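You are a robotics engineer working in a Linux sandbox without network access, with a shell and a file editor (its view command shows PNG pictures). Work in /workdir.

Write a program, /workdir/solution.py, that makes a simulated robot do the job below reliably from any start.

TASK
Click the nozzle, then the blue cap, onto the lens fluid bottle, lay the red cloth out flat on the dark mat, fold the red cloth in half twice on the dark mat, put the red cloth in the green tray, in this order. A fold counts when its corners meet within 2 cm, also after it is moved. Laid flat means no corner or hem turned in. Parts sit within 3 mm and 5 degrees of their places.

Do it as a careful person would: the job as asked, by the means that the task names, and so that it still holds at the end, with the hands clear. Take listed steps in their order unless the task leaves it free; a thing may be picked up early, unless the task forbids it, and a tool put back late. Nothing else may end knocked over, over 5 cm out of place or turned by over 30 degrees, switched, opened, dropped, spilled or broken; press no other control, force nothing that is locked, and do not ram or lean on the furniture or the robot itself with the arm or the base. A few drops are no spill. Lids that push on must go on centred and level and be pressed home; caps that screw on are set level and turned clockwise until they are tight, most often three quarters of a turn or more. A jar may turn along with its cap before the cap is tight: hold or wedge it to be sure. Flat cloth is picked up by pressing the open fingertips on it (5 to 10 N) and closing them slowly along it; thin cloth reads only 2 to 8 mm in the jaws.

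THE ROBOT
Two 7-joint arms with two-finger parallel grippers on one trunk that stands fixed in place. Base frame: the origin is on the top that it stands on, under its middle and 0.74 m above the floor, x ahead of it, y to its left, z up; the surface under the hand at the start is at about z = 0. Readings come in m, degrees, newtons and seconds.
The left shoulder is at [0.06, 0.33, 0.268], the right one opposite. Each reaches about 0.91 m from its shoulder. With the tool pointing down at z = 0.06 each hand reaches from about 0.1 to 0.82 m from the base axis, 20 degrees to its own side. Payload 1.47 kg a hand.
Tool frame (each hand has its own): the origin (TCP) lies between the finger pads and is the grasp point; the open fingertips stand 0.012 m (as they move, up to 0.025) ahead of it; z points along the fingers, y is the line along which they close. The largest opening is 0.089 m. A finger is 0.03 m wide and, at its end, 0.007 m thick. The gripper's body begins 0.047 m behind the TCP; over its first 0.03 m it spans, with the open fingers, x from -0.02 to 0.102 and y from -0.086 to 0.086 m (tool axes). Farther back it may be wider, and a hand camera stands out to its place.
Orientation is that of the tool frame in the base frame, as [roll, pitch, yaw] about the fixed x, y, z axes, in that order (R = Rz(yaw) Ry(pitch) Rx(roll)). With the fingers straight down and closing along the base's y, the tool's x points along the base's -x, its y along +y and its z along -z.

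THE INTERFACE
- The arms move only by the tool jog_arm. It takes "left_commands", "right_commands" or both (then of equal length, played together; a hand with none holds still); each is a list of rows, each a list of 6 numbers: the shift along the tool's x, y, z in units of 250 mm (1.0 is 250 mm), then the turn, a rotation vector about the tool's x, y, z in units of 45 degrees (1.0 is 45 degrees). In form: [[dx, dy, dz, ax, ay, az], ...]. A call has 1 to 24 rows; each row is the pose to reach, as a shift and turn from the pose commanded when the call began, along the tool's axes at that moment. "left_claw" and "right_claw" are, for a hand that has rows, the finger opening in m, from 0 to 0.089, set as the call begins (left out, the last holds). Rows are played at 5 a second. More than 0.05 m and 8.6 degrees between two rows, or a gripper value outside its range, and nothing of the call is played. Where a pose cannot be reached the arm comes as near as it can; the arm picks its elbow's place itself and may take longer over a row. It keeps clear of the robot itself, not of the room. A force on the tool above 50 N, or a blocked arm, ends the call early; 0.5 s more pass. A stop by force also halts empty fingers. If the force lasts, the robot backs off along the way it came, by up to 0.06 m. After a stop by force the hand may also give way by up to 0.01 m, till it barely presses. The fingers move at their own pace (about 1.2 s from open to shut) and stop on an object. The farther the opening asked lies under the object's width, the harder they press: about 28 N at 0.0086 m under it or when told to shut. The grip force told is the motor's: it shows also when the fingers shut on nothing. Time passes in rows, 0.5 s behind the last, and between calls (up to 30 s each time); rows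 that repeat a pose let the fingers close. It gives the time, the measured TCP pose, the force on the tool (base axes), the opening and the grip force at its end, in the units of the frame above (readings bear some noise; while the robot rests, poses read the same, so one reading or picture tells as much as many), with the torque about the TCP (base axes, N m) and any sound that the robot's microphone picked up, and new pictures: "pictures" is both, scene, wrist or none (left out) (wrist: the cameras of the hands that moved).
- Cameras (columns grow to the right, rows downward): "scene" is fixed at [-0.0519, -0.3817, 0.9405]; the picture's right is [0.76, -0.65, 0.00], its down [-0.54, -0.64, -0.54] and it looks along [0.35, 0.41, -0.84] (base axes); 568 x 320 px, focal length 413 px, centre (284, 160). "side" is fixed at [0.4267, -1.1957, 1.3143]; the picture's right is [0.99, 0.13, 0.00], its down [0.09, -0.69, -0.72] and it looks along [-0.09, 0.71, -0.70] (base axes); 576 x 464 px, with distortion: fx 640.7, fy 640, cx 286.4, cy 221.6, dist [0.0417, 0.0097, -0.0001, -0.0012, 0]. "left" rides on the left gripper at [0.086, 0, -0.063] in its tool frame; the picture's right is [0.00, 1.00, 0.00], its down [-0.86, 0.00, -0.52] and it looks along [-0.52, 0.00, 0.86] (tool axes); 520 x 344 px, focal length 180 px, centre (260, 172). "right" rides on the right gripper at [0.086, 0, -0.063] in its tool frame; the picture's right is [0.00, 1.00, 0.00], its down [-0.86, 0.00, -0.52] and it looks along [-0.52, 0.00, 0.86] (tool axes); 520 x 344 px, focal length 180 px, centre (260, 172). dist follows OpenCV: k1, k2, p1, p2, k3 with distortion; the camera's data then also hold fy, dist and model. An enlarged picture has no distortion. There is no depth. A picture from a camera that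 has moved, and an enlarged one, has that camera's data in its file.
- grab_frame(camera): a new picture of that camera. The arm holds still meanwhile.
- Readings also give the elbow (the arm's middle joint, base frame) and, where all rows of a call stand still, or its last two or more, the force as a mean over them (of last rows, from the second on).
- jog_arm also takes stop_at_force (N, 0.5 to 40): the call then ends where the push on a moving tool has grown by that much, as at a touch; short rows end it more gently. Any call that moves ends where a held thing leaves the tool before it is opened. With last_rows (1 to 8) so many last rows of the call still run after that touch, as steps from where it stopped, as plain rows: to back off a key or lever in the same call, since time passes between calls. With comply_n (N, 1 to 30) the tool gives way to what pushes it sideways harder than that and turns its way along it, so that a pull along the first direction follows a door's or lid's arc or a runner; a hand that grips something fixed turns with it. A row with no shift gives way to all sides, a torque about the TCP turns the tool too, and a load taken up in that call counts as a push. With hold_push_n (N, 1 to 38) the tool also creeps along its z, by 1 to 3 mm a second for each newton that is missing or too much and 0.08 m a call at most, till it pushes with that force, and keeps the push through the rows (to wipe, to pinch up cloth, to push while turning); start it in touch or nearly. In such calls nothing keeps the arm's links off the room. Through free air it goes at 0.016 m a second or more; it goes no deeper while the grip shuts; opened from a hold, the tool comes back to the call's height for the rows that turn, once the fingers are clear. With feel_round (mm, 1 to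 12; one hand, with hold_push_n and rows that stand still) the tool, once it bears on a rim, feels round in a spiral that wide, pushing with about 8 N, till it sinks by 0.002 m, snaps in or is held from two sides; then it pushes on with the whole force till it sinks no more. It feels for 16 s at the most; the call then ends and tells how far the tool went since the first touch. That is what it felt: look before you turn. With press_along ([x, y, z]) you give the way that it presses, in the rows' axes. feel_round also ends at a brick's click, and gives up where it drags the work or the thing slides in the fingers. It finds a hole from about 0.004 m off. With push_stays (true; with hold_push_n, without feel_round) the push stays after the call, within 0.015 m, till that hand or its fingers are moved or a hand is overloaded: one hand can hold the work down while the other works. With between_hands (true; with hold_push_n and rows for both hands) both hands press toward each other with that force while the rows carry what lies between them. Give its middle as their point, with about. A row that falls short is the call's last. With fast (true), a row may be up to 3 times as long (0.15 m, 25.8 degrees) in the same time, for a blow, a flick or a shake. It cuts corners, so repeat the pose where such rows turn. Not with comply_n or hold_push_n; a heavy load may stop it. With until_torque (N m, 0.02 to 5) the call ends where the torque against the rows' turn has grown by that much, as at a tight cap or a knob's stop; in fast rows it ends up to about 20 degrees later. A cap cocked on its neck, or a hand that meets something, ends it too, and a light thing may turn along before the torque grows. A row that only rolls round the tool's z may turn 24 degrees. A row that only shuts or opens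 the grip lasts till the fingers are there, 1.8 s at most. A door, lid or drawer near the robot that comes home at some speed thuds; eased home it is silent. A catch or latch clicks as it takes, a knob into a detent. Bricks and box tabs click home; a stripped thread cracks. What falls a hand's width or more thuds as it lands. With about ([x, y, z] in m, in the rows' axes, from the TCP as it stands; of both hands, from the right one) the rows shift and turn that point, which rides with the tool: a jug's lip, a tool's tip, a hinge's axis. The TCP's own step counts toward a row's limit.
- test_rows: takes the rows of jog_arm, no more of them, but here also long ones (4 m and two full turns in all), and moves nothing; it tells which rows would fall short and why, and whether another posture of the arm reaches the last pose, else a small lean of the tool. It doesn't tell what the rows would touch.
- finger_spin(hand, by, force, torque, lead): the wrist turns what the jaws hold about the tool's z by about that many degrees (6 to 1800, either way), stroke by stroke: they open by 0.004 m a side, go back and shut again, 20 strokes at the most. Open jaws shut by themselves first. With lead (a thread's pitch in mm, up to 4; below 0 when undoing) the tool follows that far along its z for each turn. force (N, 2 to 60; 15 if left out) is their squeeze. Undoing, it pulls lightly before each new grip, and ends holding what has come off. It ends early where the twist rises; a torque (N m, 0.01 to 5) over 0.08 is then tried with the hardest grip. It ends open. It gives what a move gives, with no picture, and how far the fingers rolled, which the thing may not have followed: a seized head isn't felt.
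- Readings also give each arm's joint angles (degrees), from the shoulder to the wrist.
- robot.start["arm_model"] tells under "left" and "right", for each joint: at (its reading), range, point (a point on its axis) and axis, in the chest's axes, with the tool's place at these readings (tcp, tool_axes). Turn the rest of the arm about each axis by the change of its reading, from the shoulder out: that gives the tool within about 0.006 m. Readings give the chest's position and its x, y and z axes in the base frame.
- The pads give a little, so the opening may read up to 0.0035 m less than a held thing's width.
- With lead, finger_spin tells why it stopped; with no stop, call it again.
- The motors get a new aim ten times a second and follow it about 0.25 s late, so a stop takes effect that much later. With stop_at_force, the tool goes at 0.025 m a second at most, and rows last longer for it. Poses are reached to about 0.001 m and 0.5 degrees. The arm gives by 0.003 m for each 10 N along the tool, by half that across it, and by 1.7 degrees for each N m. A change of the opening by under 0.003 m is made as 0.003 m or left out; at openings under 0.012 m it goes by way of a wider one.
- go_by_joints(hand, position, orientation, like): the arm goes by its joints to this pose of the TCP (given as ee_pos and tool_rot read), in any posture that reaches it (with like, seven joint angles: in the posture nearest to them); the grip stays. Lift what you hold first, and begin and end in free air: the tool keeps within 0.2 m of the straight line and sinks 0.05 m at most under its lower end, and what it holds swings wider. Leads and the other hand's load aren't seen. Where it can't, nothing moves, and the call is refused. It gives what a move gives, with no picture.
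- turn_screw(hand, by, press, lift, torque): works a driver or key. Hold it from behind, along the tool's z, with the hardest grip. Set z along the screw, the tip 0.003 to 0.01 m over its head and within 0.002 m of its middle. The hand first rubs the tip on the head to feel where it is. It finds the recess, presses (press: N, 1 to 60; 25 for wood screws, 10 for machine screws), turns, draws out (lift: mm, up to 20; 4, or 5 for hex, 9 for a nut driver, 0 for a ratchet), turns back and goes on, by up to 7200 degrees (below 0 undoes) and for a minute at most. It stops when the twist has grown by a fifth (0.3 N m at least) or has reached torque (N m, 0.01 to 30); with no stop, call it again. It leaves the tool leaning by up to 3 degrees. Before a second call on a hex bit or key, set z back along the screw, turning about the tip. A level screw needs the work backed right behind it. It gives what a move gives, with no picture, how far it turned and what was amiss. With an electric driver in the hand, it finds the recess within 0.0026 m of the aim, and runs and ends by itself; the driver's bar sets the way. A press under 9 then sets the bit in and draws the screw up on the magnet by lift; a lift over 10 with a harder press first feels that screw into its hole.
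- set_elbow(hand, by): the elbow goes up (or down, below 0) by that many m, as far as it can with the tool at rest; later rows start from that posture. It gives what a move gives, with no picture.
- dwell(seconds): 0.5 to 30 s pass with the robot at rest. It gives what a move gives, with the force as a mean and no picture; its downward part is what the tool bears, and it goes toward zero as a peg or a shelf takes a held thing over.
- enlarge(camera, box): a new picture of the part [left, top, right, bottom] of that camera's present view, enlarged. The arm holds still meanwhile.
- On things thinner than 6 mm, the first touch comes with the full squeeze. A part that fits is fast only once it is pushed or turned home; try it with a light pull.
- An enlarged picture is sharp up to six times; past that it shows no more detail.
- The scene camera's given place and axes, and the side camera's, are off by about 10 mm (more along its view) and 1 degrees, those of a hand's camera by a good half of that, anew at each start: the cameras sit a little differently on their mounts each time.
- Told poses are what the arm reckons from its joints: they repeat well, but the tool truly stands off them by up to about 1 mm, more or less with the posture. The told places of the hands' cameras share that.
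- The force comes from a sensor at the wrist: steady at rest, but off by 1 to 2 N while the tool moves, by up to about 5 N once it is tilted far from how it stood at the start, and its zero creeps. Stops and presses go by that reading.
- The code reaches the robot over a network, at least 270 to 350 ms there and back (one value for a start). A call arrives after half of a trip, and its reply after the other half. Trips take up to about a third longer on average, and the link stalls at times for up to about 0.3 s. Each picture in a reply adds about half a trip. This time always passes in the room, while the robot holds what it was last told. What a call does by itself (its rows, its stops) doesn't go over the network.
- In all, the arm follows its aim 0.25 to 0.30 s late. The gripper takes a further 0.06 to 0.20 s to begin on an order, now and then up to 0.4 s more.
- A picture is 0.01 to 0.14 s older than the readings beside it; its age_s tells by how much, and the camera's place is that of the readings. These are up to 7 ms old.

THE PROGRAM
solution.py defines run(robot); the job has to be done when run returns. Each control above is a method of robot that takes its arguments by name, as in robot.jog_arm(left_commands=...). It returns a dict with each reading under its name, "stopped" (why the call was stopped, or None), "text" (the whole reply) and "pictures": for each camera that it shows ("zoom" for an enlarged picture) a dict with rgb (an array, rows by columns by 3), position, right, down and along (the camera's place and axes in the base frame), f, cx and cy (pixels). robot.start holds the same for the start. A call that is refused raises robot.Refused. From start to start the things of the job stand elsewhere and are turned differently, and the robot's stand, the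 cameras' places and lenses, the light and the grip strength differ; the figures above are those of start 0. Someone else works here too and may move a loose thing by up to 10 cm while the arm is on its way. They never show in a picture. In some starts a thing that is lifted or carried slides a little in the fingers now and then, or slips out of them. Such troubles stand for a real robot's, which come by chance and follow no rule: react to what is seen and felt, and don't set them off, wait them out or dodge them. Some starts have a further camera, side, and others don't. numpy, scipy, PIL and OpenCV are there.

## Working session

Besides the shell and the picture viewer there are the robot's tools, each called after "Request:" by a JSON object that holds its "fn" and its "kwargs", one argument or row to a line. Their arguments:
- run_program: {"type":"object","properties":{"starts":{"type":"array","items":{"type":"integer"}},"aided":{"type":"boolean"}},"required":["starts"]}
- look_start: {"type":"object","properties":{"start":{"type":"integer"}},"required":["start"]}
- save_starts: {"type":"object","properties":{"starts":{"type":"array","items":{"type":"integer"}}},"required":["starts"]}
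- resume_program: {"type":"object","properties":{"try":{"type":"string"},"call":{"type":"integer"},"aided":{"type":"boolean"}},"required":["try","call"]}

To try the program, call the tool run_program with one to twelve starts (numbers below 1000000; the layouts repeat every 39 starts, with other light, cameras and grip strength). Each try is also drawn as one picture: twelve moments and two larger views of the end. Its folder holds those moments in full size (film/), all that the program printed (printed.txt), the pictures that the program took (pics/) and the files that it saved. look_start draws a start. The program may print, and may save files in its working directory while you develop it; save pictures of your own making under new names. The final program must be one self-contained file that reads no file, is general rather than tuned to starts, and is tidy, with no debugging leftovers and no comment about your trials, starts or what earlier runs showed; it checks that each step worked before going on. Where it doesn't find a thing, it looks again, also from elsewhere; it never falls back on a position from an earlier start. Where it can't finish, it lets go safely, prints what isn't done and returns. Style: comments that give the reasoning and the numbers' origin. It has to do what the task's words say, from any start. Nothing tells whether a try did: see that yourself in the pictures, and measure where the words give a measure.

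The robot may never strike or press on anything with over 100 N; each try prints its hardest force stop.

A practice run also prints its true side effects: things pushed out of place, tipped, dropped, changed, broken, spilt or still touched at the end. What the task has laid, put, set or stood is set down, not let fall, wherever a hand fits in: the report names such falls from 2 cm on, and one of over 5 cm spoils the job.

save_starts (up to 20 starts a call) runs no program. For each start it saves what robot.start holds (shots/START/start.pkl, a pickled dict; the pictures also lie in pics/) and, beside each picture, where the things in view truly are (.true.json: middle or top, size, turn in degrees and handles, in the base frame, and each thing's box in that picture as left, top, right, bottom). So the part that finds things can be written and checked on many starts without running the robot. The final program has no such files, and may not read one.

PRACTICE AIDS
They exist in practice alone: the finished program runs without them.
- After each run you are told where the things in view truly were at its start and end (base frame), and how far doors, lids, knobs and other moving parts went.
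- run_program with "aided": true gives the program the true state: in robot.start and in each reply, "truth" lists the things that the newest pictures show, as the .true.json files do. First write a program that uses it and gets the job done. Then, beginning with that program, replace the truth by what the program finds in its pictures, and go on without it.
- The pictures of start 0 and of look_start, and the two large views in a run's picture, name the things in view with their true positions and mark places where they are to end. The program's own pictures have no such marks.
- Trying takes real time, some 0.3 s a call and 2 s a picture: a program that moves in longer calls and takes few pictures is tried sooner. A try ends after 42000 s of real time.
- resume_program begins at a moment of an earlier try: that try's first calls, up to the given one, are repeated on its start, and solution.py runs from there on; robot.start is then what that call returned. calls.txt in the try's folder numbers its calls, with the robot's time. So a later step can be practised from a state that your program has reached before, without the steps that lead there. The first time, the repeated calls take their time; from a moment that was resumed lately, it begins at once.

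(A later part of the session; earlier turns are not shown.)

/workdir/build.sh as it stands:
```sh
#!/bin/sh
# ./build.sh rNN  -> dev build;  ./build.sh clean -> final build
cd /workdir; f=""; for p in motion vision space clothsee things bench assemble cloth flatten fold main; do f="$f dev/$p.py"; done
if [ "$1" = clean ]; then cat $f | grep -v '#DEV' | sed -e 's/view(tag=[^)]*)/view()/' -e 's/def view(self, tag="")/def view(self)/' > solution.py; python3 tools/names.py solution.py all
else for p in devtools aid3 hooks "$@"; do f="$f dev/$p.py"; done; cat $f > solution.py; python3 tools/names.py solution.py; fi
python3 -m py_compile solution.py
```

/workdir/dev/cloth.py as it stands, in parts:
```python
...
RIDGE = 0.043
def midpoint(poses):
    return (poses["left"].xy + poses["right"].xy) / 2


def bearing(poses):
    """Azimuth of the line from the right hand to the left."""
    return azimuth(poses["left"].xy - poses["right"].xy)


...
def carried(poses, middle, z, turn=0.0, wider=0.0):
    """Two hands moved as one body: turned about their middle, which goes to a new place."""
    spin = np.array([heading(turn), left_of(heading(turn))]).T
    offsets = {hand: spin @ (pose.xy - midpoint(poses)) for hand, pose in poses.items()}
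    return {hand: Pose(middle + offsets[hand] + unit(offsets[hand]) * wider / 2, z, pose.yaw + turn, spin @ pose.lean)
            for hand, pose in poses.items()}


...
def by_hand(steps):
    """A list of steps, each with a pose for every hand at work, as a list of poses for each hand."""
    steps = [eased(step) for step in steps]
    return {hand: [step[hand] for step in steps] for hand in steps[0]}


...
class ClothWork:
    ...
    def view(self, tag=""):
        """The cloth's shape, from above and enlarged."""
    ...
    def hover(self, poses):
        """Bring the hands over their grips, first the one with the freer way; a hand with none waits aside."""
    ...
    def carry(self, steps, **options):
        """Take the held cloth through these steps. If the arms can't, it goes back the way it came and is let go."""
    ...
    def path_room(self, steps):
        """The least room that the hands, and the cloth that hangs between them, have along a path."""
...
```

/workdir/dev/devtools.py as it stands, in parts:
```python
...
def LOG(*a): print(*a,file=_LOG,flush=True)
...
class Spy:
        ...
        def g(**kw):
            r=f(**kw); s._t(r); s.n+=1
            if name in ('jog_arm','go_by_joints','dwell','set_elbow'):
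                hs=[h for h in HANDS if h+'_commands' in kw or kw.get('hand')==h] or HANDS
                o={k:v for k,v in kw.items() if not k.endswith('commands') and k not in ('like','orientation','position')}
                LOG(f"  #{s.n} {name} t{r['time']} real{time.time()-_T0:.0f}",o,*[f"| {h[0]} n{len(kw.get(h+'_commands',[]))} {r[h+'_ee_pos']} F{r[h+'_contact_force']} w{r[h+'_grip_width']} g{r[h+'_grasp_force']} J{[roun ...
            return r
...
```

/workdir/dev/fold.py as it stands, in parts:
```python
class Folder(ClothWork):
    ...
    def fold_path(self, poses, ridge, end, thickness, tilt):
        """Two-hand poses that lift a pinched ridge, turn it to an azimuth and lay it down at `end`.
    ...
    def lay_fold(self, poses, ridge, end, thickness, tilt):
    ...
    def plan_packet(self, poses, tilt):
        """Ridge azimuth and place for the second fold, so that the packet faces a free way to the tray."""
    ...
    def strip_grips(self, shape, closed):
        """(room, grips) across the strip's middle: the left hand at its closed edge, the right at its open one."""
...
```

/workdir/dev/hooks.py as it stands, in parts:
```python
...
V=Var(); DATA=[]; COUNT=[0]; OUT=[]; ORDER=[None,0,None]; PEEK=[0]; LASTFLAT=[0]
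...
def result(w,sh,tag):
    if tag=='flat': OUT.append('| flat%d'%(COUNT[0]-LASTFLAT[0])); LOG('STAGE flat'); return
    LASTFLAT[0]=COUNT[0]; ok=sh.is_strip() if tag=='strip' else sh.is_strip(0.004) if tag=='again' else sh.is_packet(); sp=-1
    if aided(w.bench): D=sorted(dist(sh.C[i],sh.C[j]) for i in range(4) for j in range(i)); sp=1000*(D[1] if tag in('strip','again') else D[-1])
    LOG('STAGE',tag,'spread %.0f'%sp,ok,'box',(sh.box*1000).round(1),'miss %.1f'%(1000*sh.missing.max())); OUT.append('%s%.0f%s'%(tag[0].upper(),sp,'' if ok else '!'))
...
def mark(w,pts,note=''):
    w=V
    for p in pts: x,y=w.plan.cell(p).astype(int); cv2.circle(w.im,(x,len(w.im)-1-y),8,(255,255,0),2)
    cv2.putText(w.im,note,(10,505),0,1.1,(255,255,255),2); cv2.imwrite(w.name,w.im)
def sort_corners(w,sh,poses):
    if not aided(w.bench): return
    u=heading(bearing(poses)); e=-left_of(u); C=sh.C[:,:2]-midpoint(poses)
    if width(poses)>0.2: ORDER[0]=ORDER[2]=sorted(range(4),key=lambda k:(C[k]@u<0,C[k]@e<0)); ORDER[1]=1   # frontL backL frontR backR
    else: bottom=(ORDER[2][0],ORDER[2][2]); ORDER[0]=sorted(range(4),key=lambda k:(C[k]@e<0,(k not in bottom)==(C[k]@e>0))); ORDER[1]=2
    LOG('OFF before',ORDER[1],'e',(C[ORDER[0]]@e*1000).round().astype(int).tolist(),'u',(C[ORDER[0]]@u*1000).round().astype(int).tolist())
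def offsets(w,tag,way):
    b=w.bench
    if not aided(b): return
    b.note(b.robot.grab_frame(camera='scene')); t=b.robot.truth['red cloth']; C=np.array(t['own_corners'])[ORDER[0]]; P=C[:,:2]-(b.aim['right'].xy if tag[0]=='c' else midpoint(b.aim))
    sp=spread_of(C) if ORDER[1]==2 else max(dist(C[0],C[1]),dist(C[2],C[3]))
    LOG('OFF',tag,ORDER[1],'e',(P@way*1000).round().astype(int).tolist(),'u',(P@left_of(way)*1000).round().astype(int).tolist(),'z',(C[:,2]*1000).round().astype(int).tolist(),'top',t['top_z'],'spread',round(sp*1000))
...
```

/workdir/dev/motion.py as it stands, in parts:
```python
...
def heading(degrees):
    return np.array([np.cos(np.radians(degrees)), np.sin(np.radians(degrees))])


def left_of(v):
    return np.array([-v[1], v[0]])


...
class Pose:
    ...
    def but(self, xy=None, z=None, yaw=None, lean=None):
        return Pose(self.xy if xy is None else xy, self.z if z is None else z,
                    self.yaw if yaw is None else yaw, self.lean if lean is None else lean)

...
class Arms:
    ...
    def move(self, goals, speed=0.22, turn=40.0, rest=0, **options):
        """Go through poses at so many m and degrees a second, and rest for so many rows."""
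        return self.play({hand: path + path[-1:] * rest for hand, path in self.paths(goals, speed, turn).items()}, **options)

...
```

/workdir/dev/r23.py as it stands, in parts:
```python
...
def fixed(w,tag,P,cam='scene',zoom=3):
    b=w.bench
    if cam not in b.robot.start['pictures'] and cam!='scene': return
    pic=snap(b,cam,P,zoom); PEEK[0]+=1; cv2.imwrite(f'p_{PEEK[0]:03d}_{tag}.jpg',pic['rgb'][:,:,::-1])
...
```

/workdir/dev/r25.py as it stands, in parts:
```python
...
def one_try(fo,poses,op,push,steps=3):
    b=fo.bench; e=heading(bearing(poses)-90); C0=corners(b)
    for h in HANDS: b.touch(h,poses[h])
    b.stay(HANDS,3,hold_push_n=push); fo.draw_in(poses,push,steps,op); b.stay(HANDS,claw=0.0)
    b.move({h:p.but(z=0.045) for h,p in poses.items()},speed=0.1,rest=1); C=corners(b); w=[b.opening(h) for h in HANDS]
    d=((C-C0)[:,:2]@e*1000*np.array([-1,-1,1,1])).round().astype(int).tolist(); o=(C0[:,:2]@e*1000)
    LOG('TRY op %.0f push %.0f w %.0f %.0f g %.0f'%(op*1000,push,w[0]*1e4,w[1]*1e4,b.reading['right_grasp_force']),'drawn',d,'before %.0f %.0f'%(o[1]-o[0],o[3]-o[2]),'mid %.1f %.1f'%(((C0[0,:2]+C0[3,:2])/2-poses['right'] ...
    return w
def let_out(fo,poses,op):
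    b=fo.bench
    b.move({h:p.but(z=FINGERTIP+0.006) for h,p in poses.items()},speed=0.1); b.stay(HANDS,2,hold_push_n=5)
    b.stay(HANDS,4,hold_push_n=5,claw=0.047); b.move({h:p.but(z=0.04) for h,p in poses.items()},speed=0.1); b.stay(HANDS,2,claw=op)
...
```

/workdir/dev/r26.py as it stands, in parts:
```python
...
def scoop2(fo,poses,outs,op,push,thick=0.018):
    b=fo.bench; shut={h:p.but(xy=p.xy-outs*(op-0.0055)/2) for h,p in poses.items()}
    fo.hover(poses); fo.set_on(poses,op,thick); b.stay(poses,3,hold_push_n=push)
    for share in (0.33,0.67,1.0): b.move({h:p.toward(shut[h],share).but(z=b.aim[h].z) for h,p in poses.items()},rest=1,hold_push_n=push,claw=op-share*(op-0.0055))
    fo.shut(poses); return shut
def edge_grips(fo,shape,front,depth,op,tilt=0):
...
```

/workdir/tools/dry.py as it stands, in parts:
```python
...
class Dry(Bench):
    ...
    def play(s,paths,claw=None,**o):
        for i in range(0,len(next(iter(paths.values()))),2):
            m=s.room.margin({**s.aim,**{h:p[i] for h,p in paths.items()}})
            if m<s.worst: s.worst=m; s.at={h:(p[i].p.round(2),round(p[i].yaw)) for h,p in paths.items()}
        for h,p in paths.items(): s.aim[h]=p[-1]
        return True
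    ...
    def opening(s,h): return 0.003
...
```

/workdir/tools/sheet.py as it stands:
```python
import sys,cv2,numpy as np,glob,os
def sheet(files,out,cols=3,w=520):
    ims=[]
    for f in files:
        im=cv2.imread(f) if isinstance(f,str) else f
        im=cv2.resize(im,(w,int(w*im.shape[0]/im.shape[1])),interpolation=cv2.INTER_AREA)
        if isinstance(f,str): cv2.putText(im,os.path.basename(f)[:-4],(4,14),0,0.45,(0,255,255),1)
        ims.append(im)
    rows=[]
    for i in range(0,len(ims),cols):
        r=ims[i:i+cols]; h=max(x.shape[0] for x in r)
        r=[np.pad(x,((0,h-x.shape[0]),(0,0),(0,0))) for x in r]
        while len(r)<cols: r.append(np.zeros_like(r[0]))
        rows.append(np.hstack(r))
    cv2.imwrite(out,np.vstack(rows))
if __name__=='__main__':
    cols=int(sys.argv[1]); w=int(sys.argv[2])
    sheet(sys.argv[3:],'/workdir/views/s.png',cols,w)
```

```bash
cd /workdir && cat > dev/r27.py <<'E'
def rehang(fo,shape,front,depth,op,push,lean,lay='A',tilt=35,shake=0):
    b=fo.bench; poses,out=edge_grips(fo,shape,left_of(front),depth,op,lean); mark(fo,[p.xy for p in poses.values()],'rehang')
    shut=scoop2(fo,poses,out,op,push); LOG('WH rehang w',b.opening('left'),b.opening('right'))
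    shut={h:p.but(lean=p.lean+out*lean) for h,p in shut.items()}; V.now['lay']=lay; ridge=bearing(shut); end=midpoint(shut)+out*0.02
    fo.carry([carried(shut,midpoint(shut)-out*0.05,0.11)],speed=0.08)
    hang,lay,brush=fo.fold_path(shut,ridge,end,0.012,tilt); LOG('WH room',[round(1000*fo.path_room([s])) for s in hang+lay+[brush]])
    fo.carry([carried(shut,midpoint(shut)-out*0.07,0.20)],speed=0.1,rest=3); offsets(fo,'up',out); fixed(fo,'up',np.array([*midpoint(b.aim),0.1]),zoom=2.5)
    for k in range(shake):
        m=midpoint(b.aim); b.play(by_hand([carried(shut,m,z) for z in (0.24,0.20,0.24,0.20,0.20,0.20)])); offsets(fo,'shaken',out)
    fo.lay_fold(carried(shut,midpoint(b.aim),0.2),ridge,end,0.012,tilt); V.now['lay']='A'
def experiment(fo,closed,s):
    b=fo.bench; shape=fo.view(tag='strip')
    room,poses=fo.strip_grips(shape,closed); plan=next(filter(None,(fo.plan_packet(poses,t) for t in (40,25,15,0))),None)
    ORDER[2]=sorted(range(4),key=lambda k:((shape.C[k,:2]-midpoint(poses))@heading(bearing(poses)-90)<0,shape.C[k,2])); sort_corners(fo,shape,poses)
    fo.hover(poses); b.move({h:p.but(z=0.04) for h,p in poses.items()},claw=RIDGE,rest=2)
    for k in range(s['n']):
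        w=one_try(fo,poses,RIDGE,7)
        if s['lo']<=w[1]<=s['hi'] and 0.0008<w[0]<0.006: break
        let_out(fo,poses,RIDGE)
    else: return
    V.now['lay']=s.get('lay','A')
    fo.trail=[]; fo.carry([carried(poses,midpoint(poses),0.085)],speed=0.08,rest=1); front=fo.front=fo.lay_fold(poses,*plan)
    shape=fo.view(tag='packet'); result(fo,shape,'packet'); wh(fo,'packet',front); LOG('WH call',b.robot.n)
    for a in s['re']:
        rehang(fo,shape,front,*a); shape=fo.view(tag='packet'); result(fo,shape,'packet'); wh(fo,'packet',front)
E
echo "n=6,lo=.001,hi=.0026,lay='B',re=((.024,.036,5,6,'A'),(.02,.03,4,10,'B',35,1))" > queue.txt; ./build.sh r23 r25 r26 r27 res2
```

```text
(no output)
```

Request:
{"fn": "resume_program", "kwargs": {
  "try": "051_start10",
  "call": 119,
  "aided": true
}}

```text
start 10: the program ran to its end; ended at 426 s after 104 calls; force stops 0; side effects: none; picture: runs/060_start10/film.png
truly, at the start (base frame, m): lens fluid bottle middle [0.244, -0.098, 0.037], turned -67.0 degrees; white dropper nozzle middle [0.056, -0.167, 0.014], turned -65.0 degrees; blue dropper cap middle [0.172, -0.03, 0.01], turned 47.0 degrees; red cloth middle [0.238, -0.243, 0.017], its own corners [[0.153, -0.178, 0.005], [0.189, -0.248, 0.001], [0.229, -0.37, 0.001], [0.372, -0.255, 0.001]], 31% lying open; dark mat top [0.355, 0.23, 0.0], turned 90.0 degrees; cloth tray top [0.526, -0.136, 0.004], turned -94.0 degrees; pegged wooden platter middle [0.255, -0.57, 0.019], turned -90.0 degrees; iron carousel foot middle [0.265, -0.825, 0.042], turned -90.0 degrees; red spindle knob middle [0.07, -0.665, 0.01], turned 90.0 degrees; grey lens cup middle [0.07, -0.755, 0.011], turned 90.0 degrees; brass collar middle [0.07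, -0.585, 0.004], turned 90.0 degrees; green tray middle [0.526, -0.136, 0.011], turned -94.0 degrees; nylon glide ring middle [0.07, -0.495, 0.006], turned 90.0 degrees; yellow-taped lens middle [0.265, -0.99, 0.024], turned -70.0 degrees; blue-taped lens middle [0.165, -0.99, 0.029], turned -80.0 degrees
truly, at the end (base frame, m): lens fluid bottle middle [0.244, -0.098, 0.037], turned -67.0 degrees; white dropper nozzle middle [0.056, -0.167, 0.014], turned -65.0 degrees; blue dropper cap middle [0.172, -0.03, 0.01], turned 47.0 degrees; red cloth middle [0.359, 0.169, 0.015], its own corners [[0.314, 0.123, 0.001], [0.251, 0.173, 0.001], [0.256, 0.171, 0.002], [0.344, 0.093, 0.002]], 21% lying open; dark mat top [0.355, 0.23, 0.0], turned 90.0 degrees; cloth tray top [0.526, -0.136, 0.004], turned -94.0 degrees; green tray middle [0.526, -0.136, 0.011], turned -94.0 degrees; pegged wooden platter middle [0.255, -0.57, 0.019], turned -90.0 degrees
n=6,lo=.001,hi=.0026,lay='B',re=((.024,.036,5,6,'A'),(.02,.03,4,10,'B',35,1))
P21! P190! P123! t425
```

```bash
cd /workdir; grep -E '^(SPEC|WH|STAGE|TRY|OFF|PINCH|PACKET|EXC)' runs/060_start10/log.txt | cut -c1-220; ls runs/060_start10/; python3 tools/sheet.py 3 420 runs/060_start10/v_*packet.jpg runs/060_start10/p_*.jpg
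```

```text
SPEC n=6,lo=.001,hi=.0026,lay='B',re=((.024,.036,5,6,'A'),(.02,.03,4,10,'B',35,1))
PACKET cost 35 20 [0.4298 0.1614] turn -2 tilt 40
OFF before 2 e [150, 143, -147, -142] u [-70, -72, -72, -70]
TRY op 43 push 7 w 23 19 g 28 drawn [16, 17, 19, 16] before -7 5 mid 4.1 -1.7
OFF hung 2 e [-21, -12, -48, -27] u [-63, -71, -78, -70] z [21, 36, 54, 36] top 0.176 spread 45
OFF laid 2 e [-158, -139, -142, -150] u [-62, -72, -74, -67] z [1, 1, 8, 2] top 0.027 spread 21
OFF released 2 e [-150, -131, -134, -142] u [-63, -73, -75, -68] z [1, 1, 8, 2] top 0.027 spread 21
STAGE packet spread 21 False box [150.6 158.2] miss 10.5
WH packet long [-19, -16, -8] u [10, 12, 5] z [1, 1, 8, 2] spread 21
WH call 36
WH edge room 0.015
PINCH [('left', 0.0019, 28.0), ('right', 0.0019, 28.1)]
WH rehang w 0.0019 0.0019
WH room [23, 18, 18, 18, 18, 18, 18, 32, 30, 0]
OFF up 2 e [13, 6, -21, -3] u [-28, -48, 52, 64] z [1, 1, 46, 44] top 0.19 spread 120
OFF hung 2 e [32, 25, -16, 4] u [-34, -54, 51, 63] z [1, 1, 35, 33] top 0.18 spread 123
OFF laid 2 e [-171, -157, -128, -126] u [-90, -118, 61, 68] z [1, 1, 4, 1] top 0.032 spread 188
OFF released 2 e [-168, -154, -124, -122] u [-90, -117, 63, 70] z [1, 1, 4, 1] top 0.032 spread 190
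STAGE packet spread 190 False box [171.3 243.3] miss 26.7
WH packet long [-28, 151, 158] u [-13, -49, -50] z [1, 1, 4, 1] spread 190
WH edge room 0.022
PINCH [('left', 0.0, 21.1), ('right', 0.0015, 26.7)]
WH rehang w 0.0 0.0015
WH room [21, 15, 8, 0, 2, 3, 10, 19, -5, -25]
OFF up 2 e [1, -2, -50, -30] u [-123, -126, -68, -69] z [68, 87, 12, 4] top 0.187 spread 106
OFF shaken 2 e [3, -6, -49, -31] u [-119, -123, -67, -71] z [67, 87, 11, 5] top 0.188 spread 104
OFF hung 2 e [-22, -31, -69, -61] u [-116, -118, -72, -72] z [53, 73, 5, 1] top 0.176 spread 91
OFF laid 2 e [-127, -96, -188, -193] u [-111, -137, -68, -67] z [1, 2, 2, 1] top 0.043 spread 120
OFF released 2 e [-120, -87, -182, -187] u [-111, -138, -69, -67] z [1, 2, 2, 1] top 0.042 spread 123
STAGE packet spread 123 False box [126.2 192. ] miss 49.9
WH packet long [-38, 65, 69] u [-18, 38, 42] z [1, 2, 2, 1] spread 123
calls.txt
data.pkl
film
film.png
log.txt
p_001_up.jpg
p_002_up.jpg
pics
printed.txt
solution.py
v_01strip.jpg
v_02packet.jpg
v_03packet.jpg
v_04packet.jpg
```

View /workdir/views/s.png

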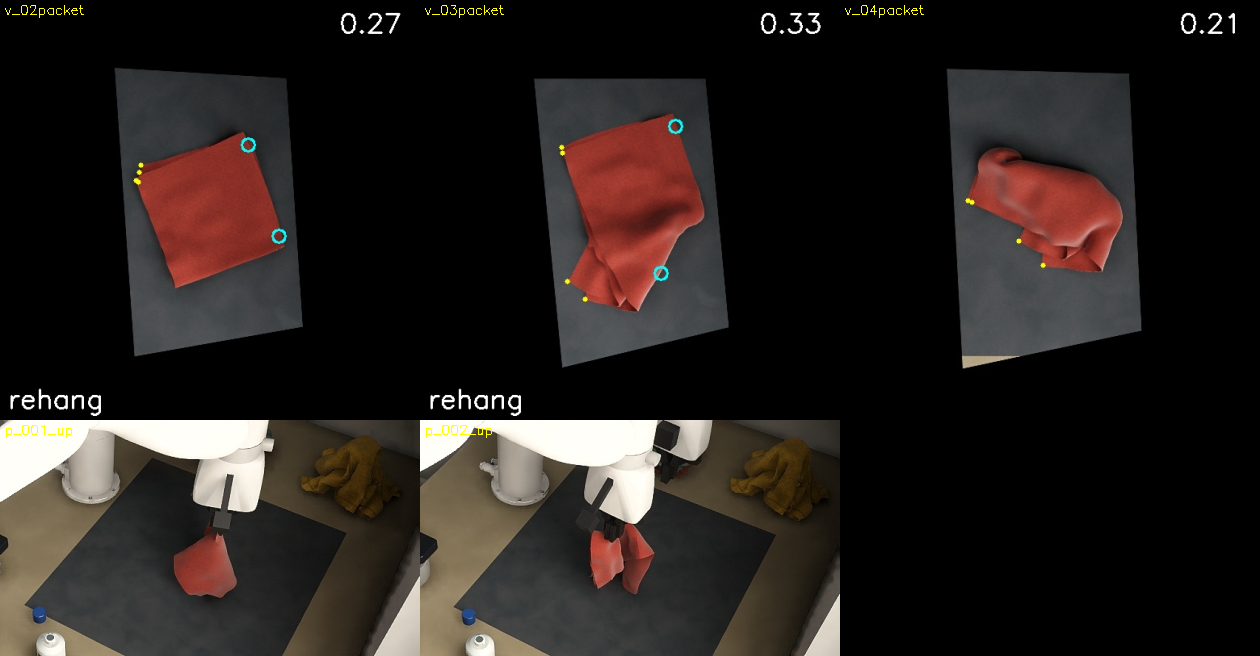

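```bash
cd /workdir; cat > tools/pre.py <<'E'
import sys,glob,re
for run in sys.argv[1:]:
    for d in sorted(glob.glob(f'runs/{run}_start*'),key=lambda d:(len(d),d)):
        on=False; seq=[]
        for l in open(d+'/log.txt'):
            if l.startswith('FOLD2') or l.startswith('SPEC'): on=True; seq=[]
            elif l.startswith('FOLD1'): on=False
            elif on and l.startswith('  #') and 'jog_arm' in l:
                m=re.search(r"\| r n\d+ \[([^\]]*)\] F\[([^\]]*)\] w([0-9.]+) g([0-9.-]+)",l); c=re.search(r"'right_claw': ([0-9.]+)",l)
                if m and (c or seq): seq.append('%s:w%d/g%.0f/F%.0f/z%.1f'%(round(float(c[1])*1e4) if c else '-',float(m[3])*1e4,float(m[4]),float(m[2].split(',')[2]),1000*float(m[1].split(',')[2])))
            elif on and (l.startswith('PINCH') or l.startswith('TRY')):
                print(d[5:],*seq[-5:]); seq=[]
                if l.startswith('PINCH'): on=False
E
python3 tools/pre.py 045 057 058 059 060 | cut -c1-200
```

```text
045_start3 305:w293/g2/F11/z27.1 180:w167/g0/F9/z27.6 55:w49/g0/F8/z26.9 0:w19/g28/F7/z26.7 -:w19/g28/F0/z44.5
045_start4 305:w296/g2/F14/z26.8 180:w162/g0/F16/z27.1 55:w47/g0/F16/z26.5 0:w21/g28/F16/z26.4 -:w21/g28/F0/z39.0
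045_start6 305:w296/g1/F10/z26.0 180:w180/g1/F8/z26.2 55:w52/g8/F9/z26.1 0:w40/g28/F7/z26.0 -:w40/g28/F0/z43.9
045_start7 305:w307/g2/F14/z26.9 180:w172/g2/F16/z27.3 55:w65/g14/F16/z27.4 0:w65/g15/F16/z27.4 -:w28/g28/F0/z38.1
045_start11 305:w301/g3/F13/z27.1 180:w154/g1/F15/z27.2 55:w61/g4/F16/z27.2 0:w61/g4/F16/z27.1 -:w19/g28/F-0/z38.7
045_start12 305:w296/g2/F15/z27.7 180:w179/g1/F15/z28.1 55:w47/g5/F16/z27.8 0:w47/g5/F16/z27.8 -:w21/g28/F0/z38.4
045_start14 305:w307/g1/F8/z27.0 180:w173/g1/F9/z27.5 55:w51/g3/F9/z26.8 0:w40/g27/F8/z26.8 -:w40/g28/F-0/z44.4
045_start18 305:w305/g2/F15/z27.0 180:w185/g2/F14/z27.2 55:w72/g4/F15/z27.1 0:w72/g5/F15/z27.1 -:w19/g24/F-0/z39.4
045_start19 305:w304/g2/F15/z27.0 180:w162/g1/F14/z27.7 55:w43/g0/F14/z26.8 0:w19/g28/F14/z26.7 -:w19/g28/F-0/z39.2
045_start21 305:w312/g2/F14/z26.8 180:w176/g2/F15/z27.3 55:w52/g9/F15/z26.7 0:w40/g28/F16/z26.9 -:w36/g28/F-0/z39.6
045_start22 305:w293/g2/F8/z27.9 180:w172/g1/F8/z28.0 55:w92/g16/F9/z28.0 0:w33/g27/F9/z27.8 -:w33/g28/F-1/z42.2
057_start10 305:w308/g2/F8/z26.6 180:w182/g1/F6/z27.0 55:w30/g5/F6/z26.7 0:w30/g5/F6/z26.7 -:w27/g4/F-0/z40.9
058_start10 305:w308/g2/F8/z26.6 180:w160/g1/F7/z27.1 55:w19/g17/F6/z26.6 0:w19/g28/F6/z26.6 -:w19/g28/F-0/z41.1
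058_start10 305:w293/g1/F8/z26.9 180:w171/g2/F8/z27.2 55:w46/g0/F6/z26.7 0:w19/g28/F6/z26.6 -:w19/g28/F-0/z40.9
058_start10 305:w304/g1/F8/z26.8 180:w175/g1/F7/z27.1 55:w46/g8/F6/z26.9 0:w46/g7/F6/z26.9 -:w42/g7/F0/z41.2
058_start10 300:w300/g1/F6/z26.9 175:w167/g2/F4/z27.8 55:w118/g17/F6/z28.5 0:w118/g17/F6/z28.5 -:w103/g28/F0/z45.2
059_start16 180:w167/g1/F9/z26.8 55:w43/g0/F6/z26.7 0:w19/g28/F6/z26.5 0:w19/g28/F6/z26.5 -:w19/g28/F-0/z41.9
059_start16 180:w164/g1/F8/z27.0 55:w40/g0/F8/z26.6 0:w19/g28/F7/z26.5 0:w19/g28/F7/z26.5 -:w19/g28/F-1/z41.7
059_start16 180:w167/g1/F8/z27.0 55:w31/g2/F5/z26.7 0:w31/g3/F6/z26.7 0:w31/g3/F6/z26.7 -:w19/g28/F-0/z41.5
060_start10 305:w308/g2/F8/z26.6 180:w167/g2/F8/z27.1 55:w46/g0/F6/z26.6 0:w19/g28/F6/z26.5 -:w19/g28/F0/z41.2
060_start10 259:w262/g1/F5/z27.0 156:w162/g2/F5/z26.7 55:w49/g11/F7/z28.7 0:w23/g27/F8/z30.2 -:w19/g28/F0/z42.9
```

```bash
cd /workdir && cat > tools/prot.py <<'E'
import sys,glob,re
rows=[]
for run in sys.argv[1:]:
    for d in sorted(glob.glob(f'runs/{run}_start*'),key=lambda d:(len(d),d)):
        on=False; cur=None; pick=''
        for l in open(d+'/log.txt'):
            if l.startswith('FOLD1'): on=False; cur=None
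            elif l.startswith('FOLD2'): on=True; pick=''; lean=re.search(r'lean (.*) ridge',l)
            elif l.startswith('PICK') and on: pick+=' '+l.split(None,2)[2].strip()
            elif l.startswith('OFF before 2'): e=eval(re.search(r'e (\[.*?\])',l)[1]); u=eval(re.search(r'u (\[.*?\])',l)[1])
            elif l.startswith('PINCH') and on:
                m=re.search(r"'right', ([0-9.]+), ([0-9.]+)",l)
                if m: cur=[(u[1]+u[2]-u[0]-u[3])/2,'%s w%.0f g%.0f e %s u %s%s'%(d[5:].replace('_start','/'),float(m[1])*1e4,float(m[2]),[abs(x) for x in e],[-x for x in u],pick)]; rows.append(cur)
            elif l.startswith('OFF hung 2') and cur: hz=eval(re.search(r'z (\[.*?\])',l)[1]); cur[1]+=' z %s'%[x-min(hz) for x in hz]
            elif l.startswith('OFF released 2') and cur: cur[1]+=' S'+l.split()[-1]; on=False; cur=None
for r in sorted(rows): print('%5.1f'%r[0],r[1].replace(',',''))
E
python3 tools/prot.py 044 045 059 | cut -c1-170
```

```text
 -6.0 044/15 w41 g9 e [148 141 146 143] u [69 77 74 70] z [0 5 4 3] S19
 -5.5 044/20 w41 g3 e [149 144 150 145] u [74 82 72 69] z [0 9 6 4] S14
 -5.0 044/15 w20 g28 e [149 145 147 140] u [70 75 76 71]
 -4.5 045/12 w21 g28 e [148 146 146 141] u [75 76 81 73] (16 1) z [0 52 48 0] S92
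 -4.5 045/18 w19 g24 e [145 149 142 146] u [71 75 70 65] (16 1) z [0 34 45 0] S82
 -4.0 045/19 w19 g28 e [145 148 147 151] u [72 73 75 68] (16 1) z [0 33 40 0] S83
 -3.5 044/1 w19 g28 e [150 143 147 145] u [70 75 75 73]
 -3.0 044/1 w113 g28 e [142 132 142 141] u [63 71 63 65]
 -3.0 044/13 w20 g28 e [148 148 147 140] u [70 72 76 72]
 -2.0 044/10 w19 g28 e [147 137 146 144] u [72 68 77 69]
 -2.0 044/9 w32 g3 e [142 149 145 151] u [77 80 69 68] z [1 3 10 0] S22
 -1.5 044/15 w104 g28 e [146 140 139 144] u [71 78 73 77]
 -1.5 044/17 w36 g28 e [148 148 144 144] u [73 76 70 70] z [0 0 12 5] S11
 -1.5 045/21 w36 g28 e [145 147 140 143] u [70 74 68 69] (16 0) z [0 3 9 0] S17
 -1.5 045/4 w21 g28 e [151 143 147 145] u [72 72 69 66] (16 1) z [0 41 42 0] S87
 -1.0 045/11 w19 g28 e [146 147 147 141] u [70 66 77 71] (16 1) z [0 50 45 0] S84
 -1.0 045/22 w33 g28 e [147 142 148 142] u [76 77 77 76] (9 0) z [0 12 7 3] S30
 -0.5 044/8 w108 g28 e [134 139 135 137] u [83 81 82 79]
 -0.5 044/8 w24 g27 e [146 150 147 148] u [75 73 73 70]
 -0.5 045/14 w40 g28 e [147 150 146 149] u [74 73 74 72] (9 1) z [1 0 11 4] S10
 -0.5 045/3 w19 g28 e [146 148 147 148] u [75 74 73 71] (9 1) z [0 3 5 5] S30
  0.0 045/6 w40 g28 e [147 146 148 146] u [76 74 72 70] (9 1) z [0 12 7 5] S17
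  0.0 045/7 w29 g28 e [148 149 141 148] u [74 72 76 74] (16 1) z [5 6 27 0] S14
  0.0 059/16 w19 g27 e [144 139 142 145] u [74 70 72 68]
  0.0 059/16 w19 g28 e [144 139 142 145] u [74 70 72 68]
  0.0 059/16 w19 g28 e [144 139 142 145] u [74 70 72 68]
  0.0 059/16 w19 g28 e [144 139 142 145] u [74 70 72 68]
  0.0 059/16 w19 g28 e [144 139 142 145] u [74 70 72 68]
  0.5 044/27 w27 g28 e [144 138 135 136] u [78 73 82 78]
  0.5 059/16 w19 g28 e [145 139 142 145] u [83 79 74 71]
  1.0 059/16 w19 g28 e [148 144 148 149] u [76 73 70 69]
  2.5 044/13 w32 g27 e [145 145 136 143] u [72 70 73 76] z [0 11 4 2] S47
  2.5 044/27 w24 g27 e [149 147 143 142] u [72 70 74 77]
  2.5 044/8 w24 g28 e [141 145 143 142] u [77 75 70 73]
  5.0 044/27 w32 g28 e [136 134 127 132] u [88 82 83 87] z [0 3 7 7] S31
  5.5 044/10 w30 g9 e [144 132 141 142] u [77 73 71 78] z [3 26 0 15] S39
```

```bash
cd /workdir && for s in 3 4 6 11 14 22; do ls runs/045_start$s/p_* | tr '\n' ' '; echo; done; python3 tools/sheet.py 4 380 $(for s in 3 4 6 11 14 22; do ls runs/045_start$s/p_* | head -2; done)
```

```text
runs/045_start3/p_001_step30.jpg runs/045_start3/p_002_step18.jpg runs/045_start3/p_003_step6.jpg runs/045_start3/p_004_z50.jpg runs/045_start3/p_005_tent.jpg runs/045_start3/p_006_laid.jpg runs/045_start3/p_007_open.jpg runs/045_start3/p_008_g0.jpg runs/045_start3/p_009_g2.jpg runs/045_start3/p_010_c1.jpg runs/045_start3/p_011_c2.jpg 
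runs/045_start4/p_001_step30.jpg runs/045_start4/p_002_step18.jpg runs/045_start4/p_003_step6.jpg runs/045_start4/p_004_z50.jpg runs/045_start4/p_005_tent.jpg runs/045_start4/p_006_laid.jpg runs/045_start4/p_007_open.jpg runs/045_start4/p_008_g0.jpg runs/045_start4/p_009_g2.jpg runs/045_start4/p_010_c1.jpg runs/045_start4/p_011_c2.jpg 
runs/045_start6/p_001_step30.jpg runs/045_start6/p_002_step18.jpg runs/045_start6/p_003_step6.jpg runs/045_start6/p_004_z50.jpg runs/045_start6/p_005_tent.jpg runs/045_start6/p_006_laid.jpg runs/045_start6/p_007_open.jpg runs/045_start6/p_008_g0.jpg runs/045_start6/p_009_g1.jpg runs/045_start6/p_010_g2.jpg runs/045_start6/p_011_c1.jpg runs/045_start6/p_012_c2.jpg 
runs/045_start11/p_001_step30.jpg runs/045_start11/p_002_step18.jpg runs/045_start11/p_003_step6.jpg runs/045_start11/p_004_z50.jpg runs/045_start11/p_005_tent.jpg runs/045_start11/p_006_laid.jpg runs/045_start11/p_007_open.jpg runs/045_start11/p_008_g0.jpg runs/045_start11/p_009_g1.jpg runs/045_start11/p_010_g2.jpg runs/045_start11/p_011_c1.jpg runs/045_start11/p_012_c2.jpg 
runs/045_start14/p_001_step30.jpg runs/045_start14/p_002_step18.jpg runs/045_start14/p_003_step6.jpg runs/045_start14/p_004_z50.jpg runs/045_start14/p_005_tent.jpg runs/045_start14/p_006_laid.jpg runs/045_start14/p_007_open.jpg runs/045_start14/p_008_g0.jpg runs/045_start14/p_009_g2.jpg runs/045_start14/p_010_c1.jpg runs/045_start14/p_011_c2.jpg 
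runs/045_start22/p_001_step30.jpg runs/045_start22/p_002_step18.jpg runs/045_start22/p_003_step6.jpg runs/045_start22/p_004_z50.jpg runs/045_start22/p_005_tent.jpg runs/045_start22/p_006_laid.jpg runs/045_start22/p_007_open.jpg runs/045_start22/p_008_g0.jpg runs/045_start22/p_009_g1.jpg runs/045_start22/p_010_g2.jpg runs/045_start22/p_011_g0.jpg runs/045_start22/p_012_g1.jpg runs/045_start22/p_013_g2.jpg runs/045_start22/p_014_c1.jpg runs/045_start22/p_015_c2.jpg 
```

View /workdir/views/s.png

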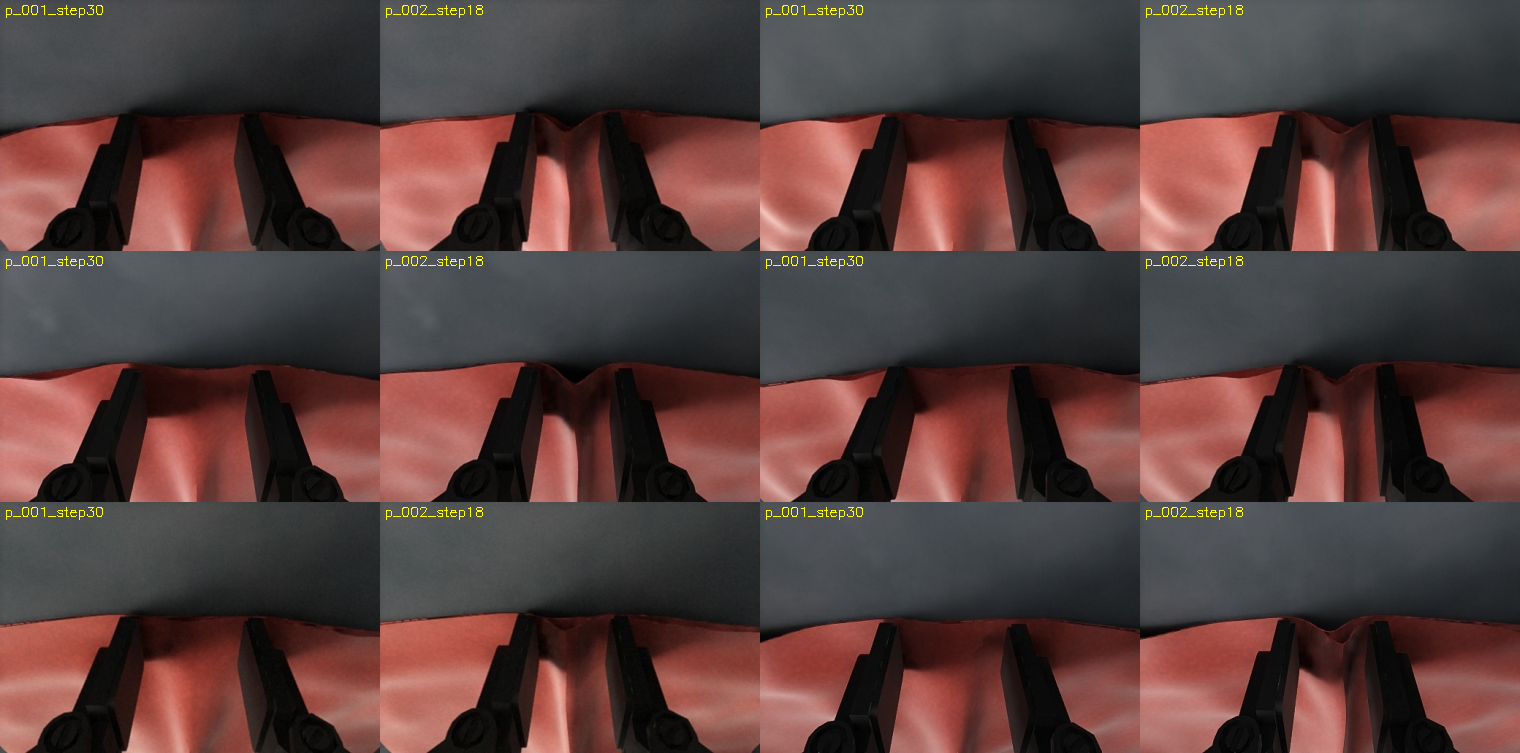

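```bash
cd /workdir && python3 tools/sheet.py 6 300 $(for s in 3 4 6 11 14 22; do ls runs/045_start$s/p_00[345]*; done)
```

```text
(no output)
```

View /workdir/views/s.png

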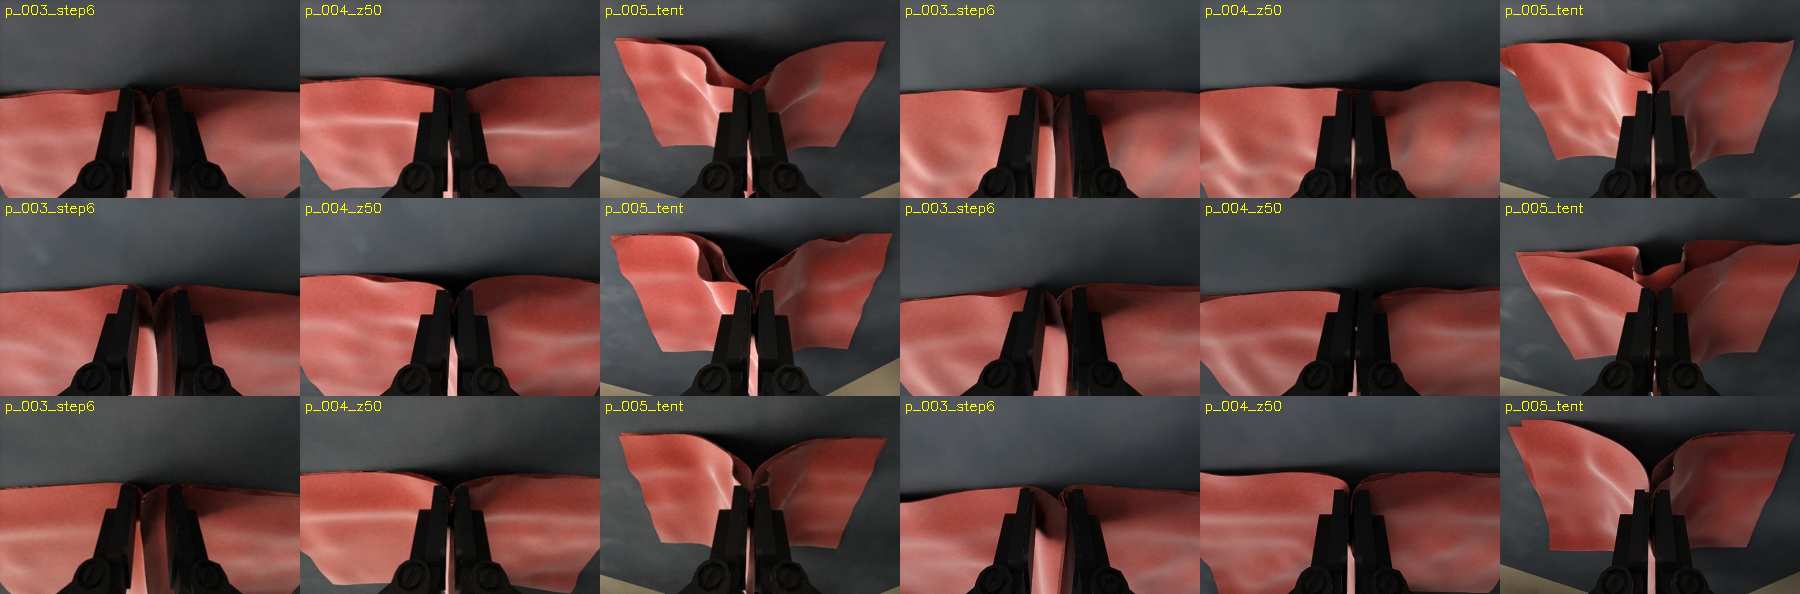

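```bash
cd /workdir && cat tools/seq.py | head -30; N=13 python3 tools/seq.py 059 'v_*flat*' 150 13 0,4,5,8,9,11,12,13,14,16,17,20
```

```text
import sys,glob,cv2,os,numpy as np
# seq.py run pattern width cols [starts]: wrapped rows per start
w=int(sys.argv[3]); cols=int(sys.argv[4]); only=sys.argv[5].split(',') if len(sys.argv)>5 else None; rows=[]
for d in sorted(glob.glob(f'/workdir/runs/{sys.argv[1]}*'),key=lambda d:(len(d),d)):
    s=d.split('start')[-1]
    if only and s not in only: continue
    r=[]
    for f in sorted(sum((glob.glob(d+'/'+p) for p in sys.argv[2].split(',')),[]),key=lambda f:(os.path.basename(f)[2:4],os.path.getmtime(f)))[:int(os.environ.get('N',99))]:
        im=cv2.imread(f); im=cv2.resize(im,(w,w*im.shape[0]//im.shape[1]),interpolation=cv2.INTER_AREA)
        cv2.putText(im,s+' '+os.path.basename(f)[2:-4],(4,14),0,0.42,(0,255,255),1); r.append(im)
    for i in range(0,len(r),cols):
        q=r[i:i+cols]; h=max(x.shape[0] for x in q); rows.append(np.hstack([np.pad(x,((0,h-x.shape[0]),(0,0),(0,0))) for x in q]))
W=max(r.shape[1] for r in rows)
cv2.imwrite('/workdir/views/s.png',np.vstack([np.pad(r,((0,0),(0,W-r.shape[1]),(0,0))) for r in rows]))
```

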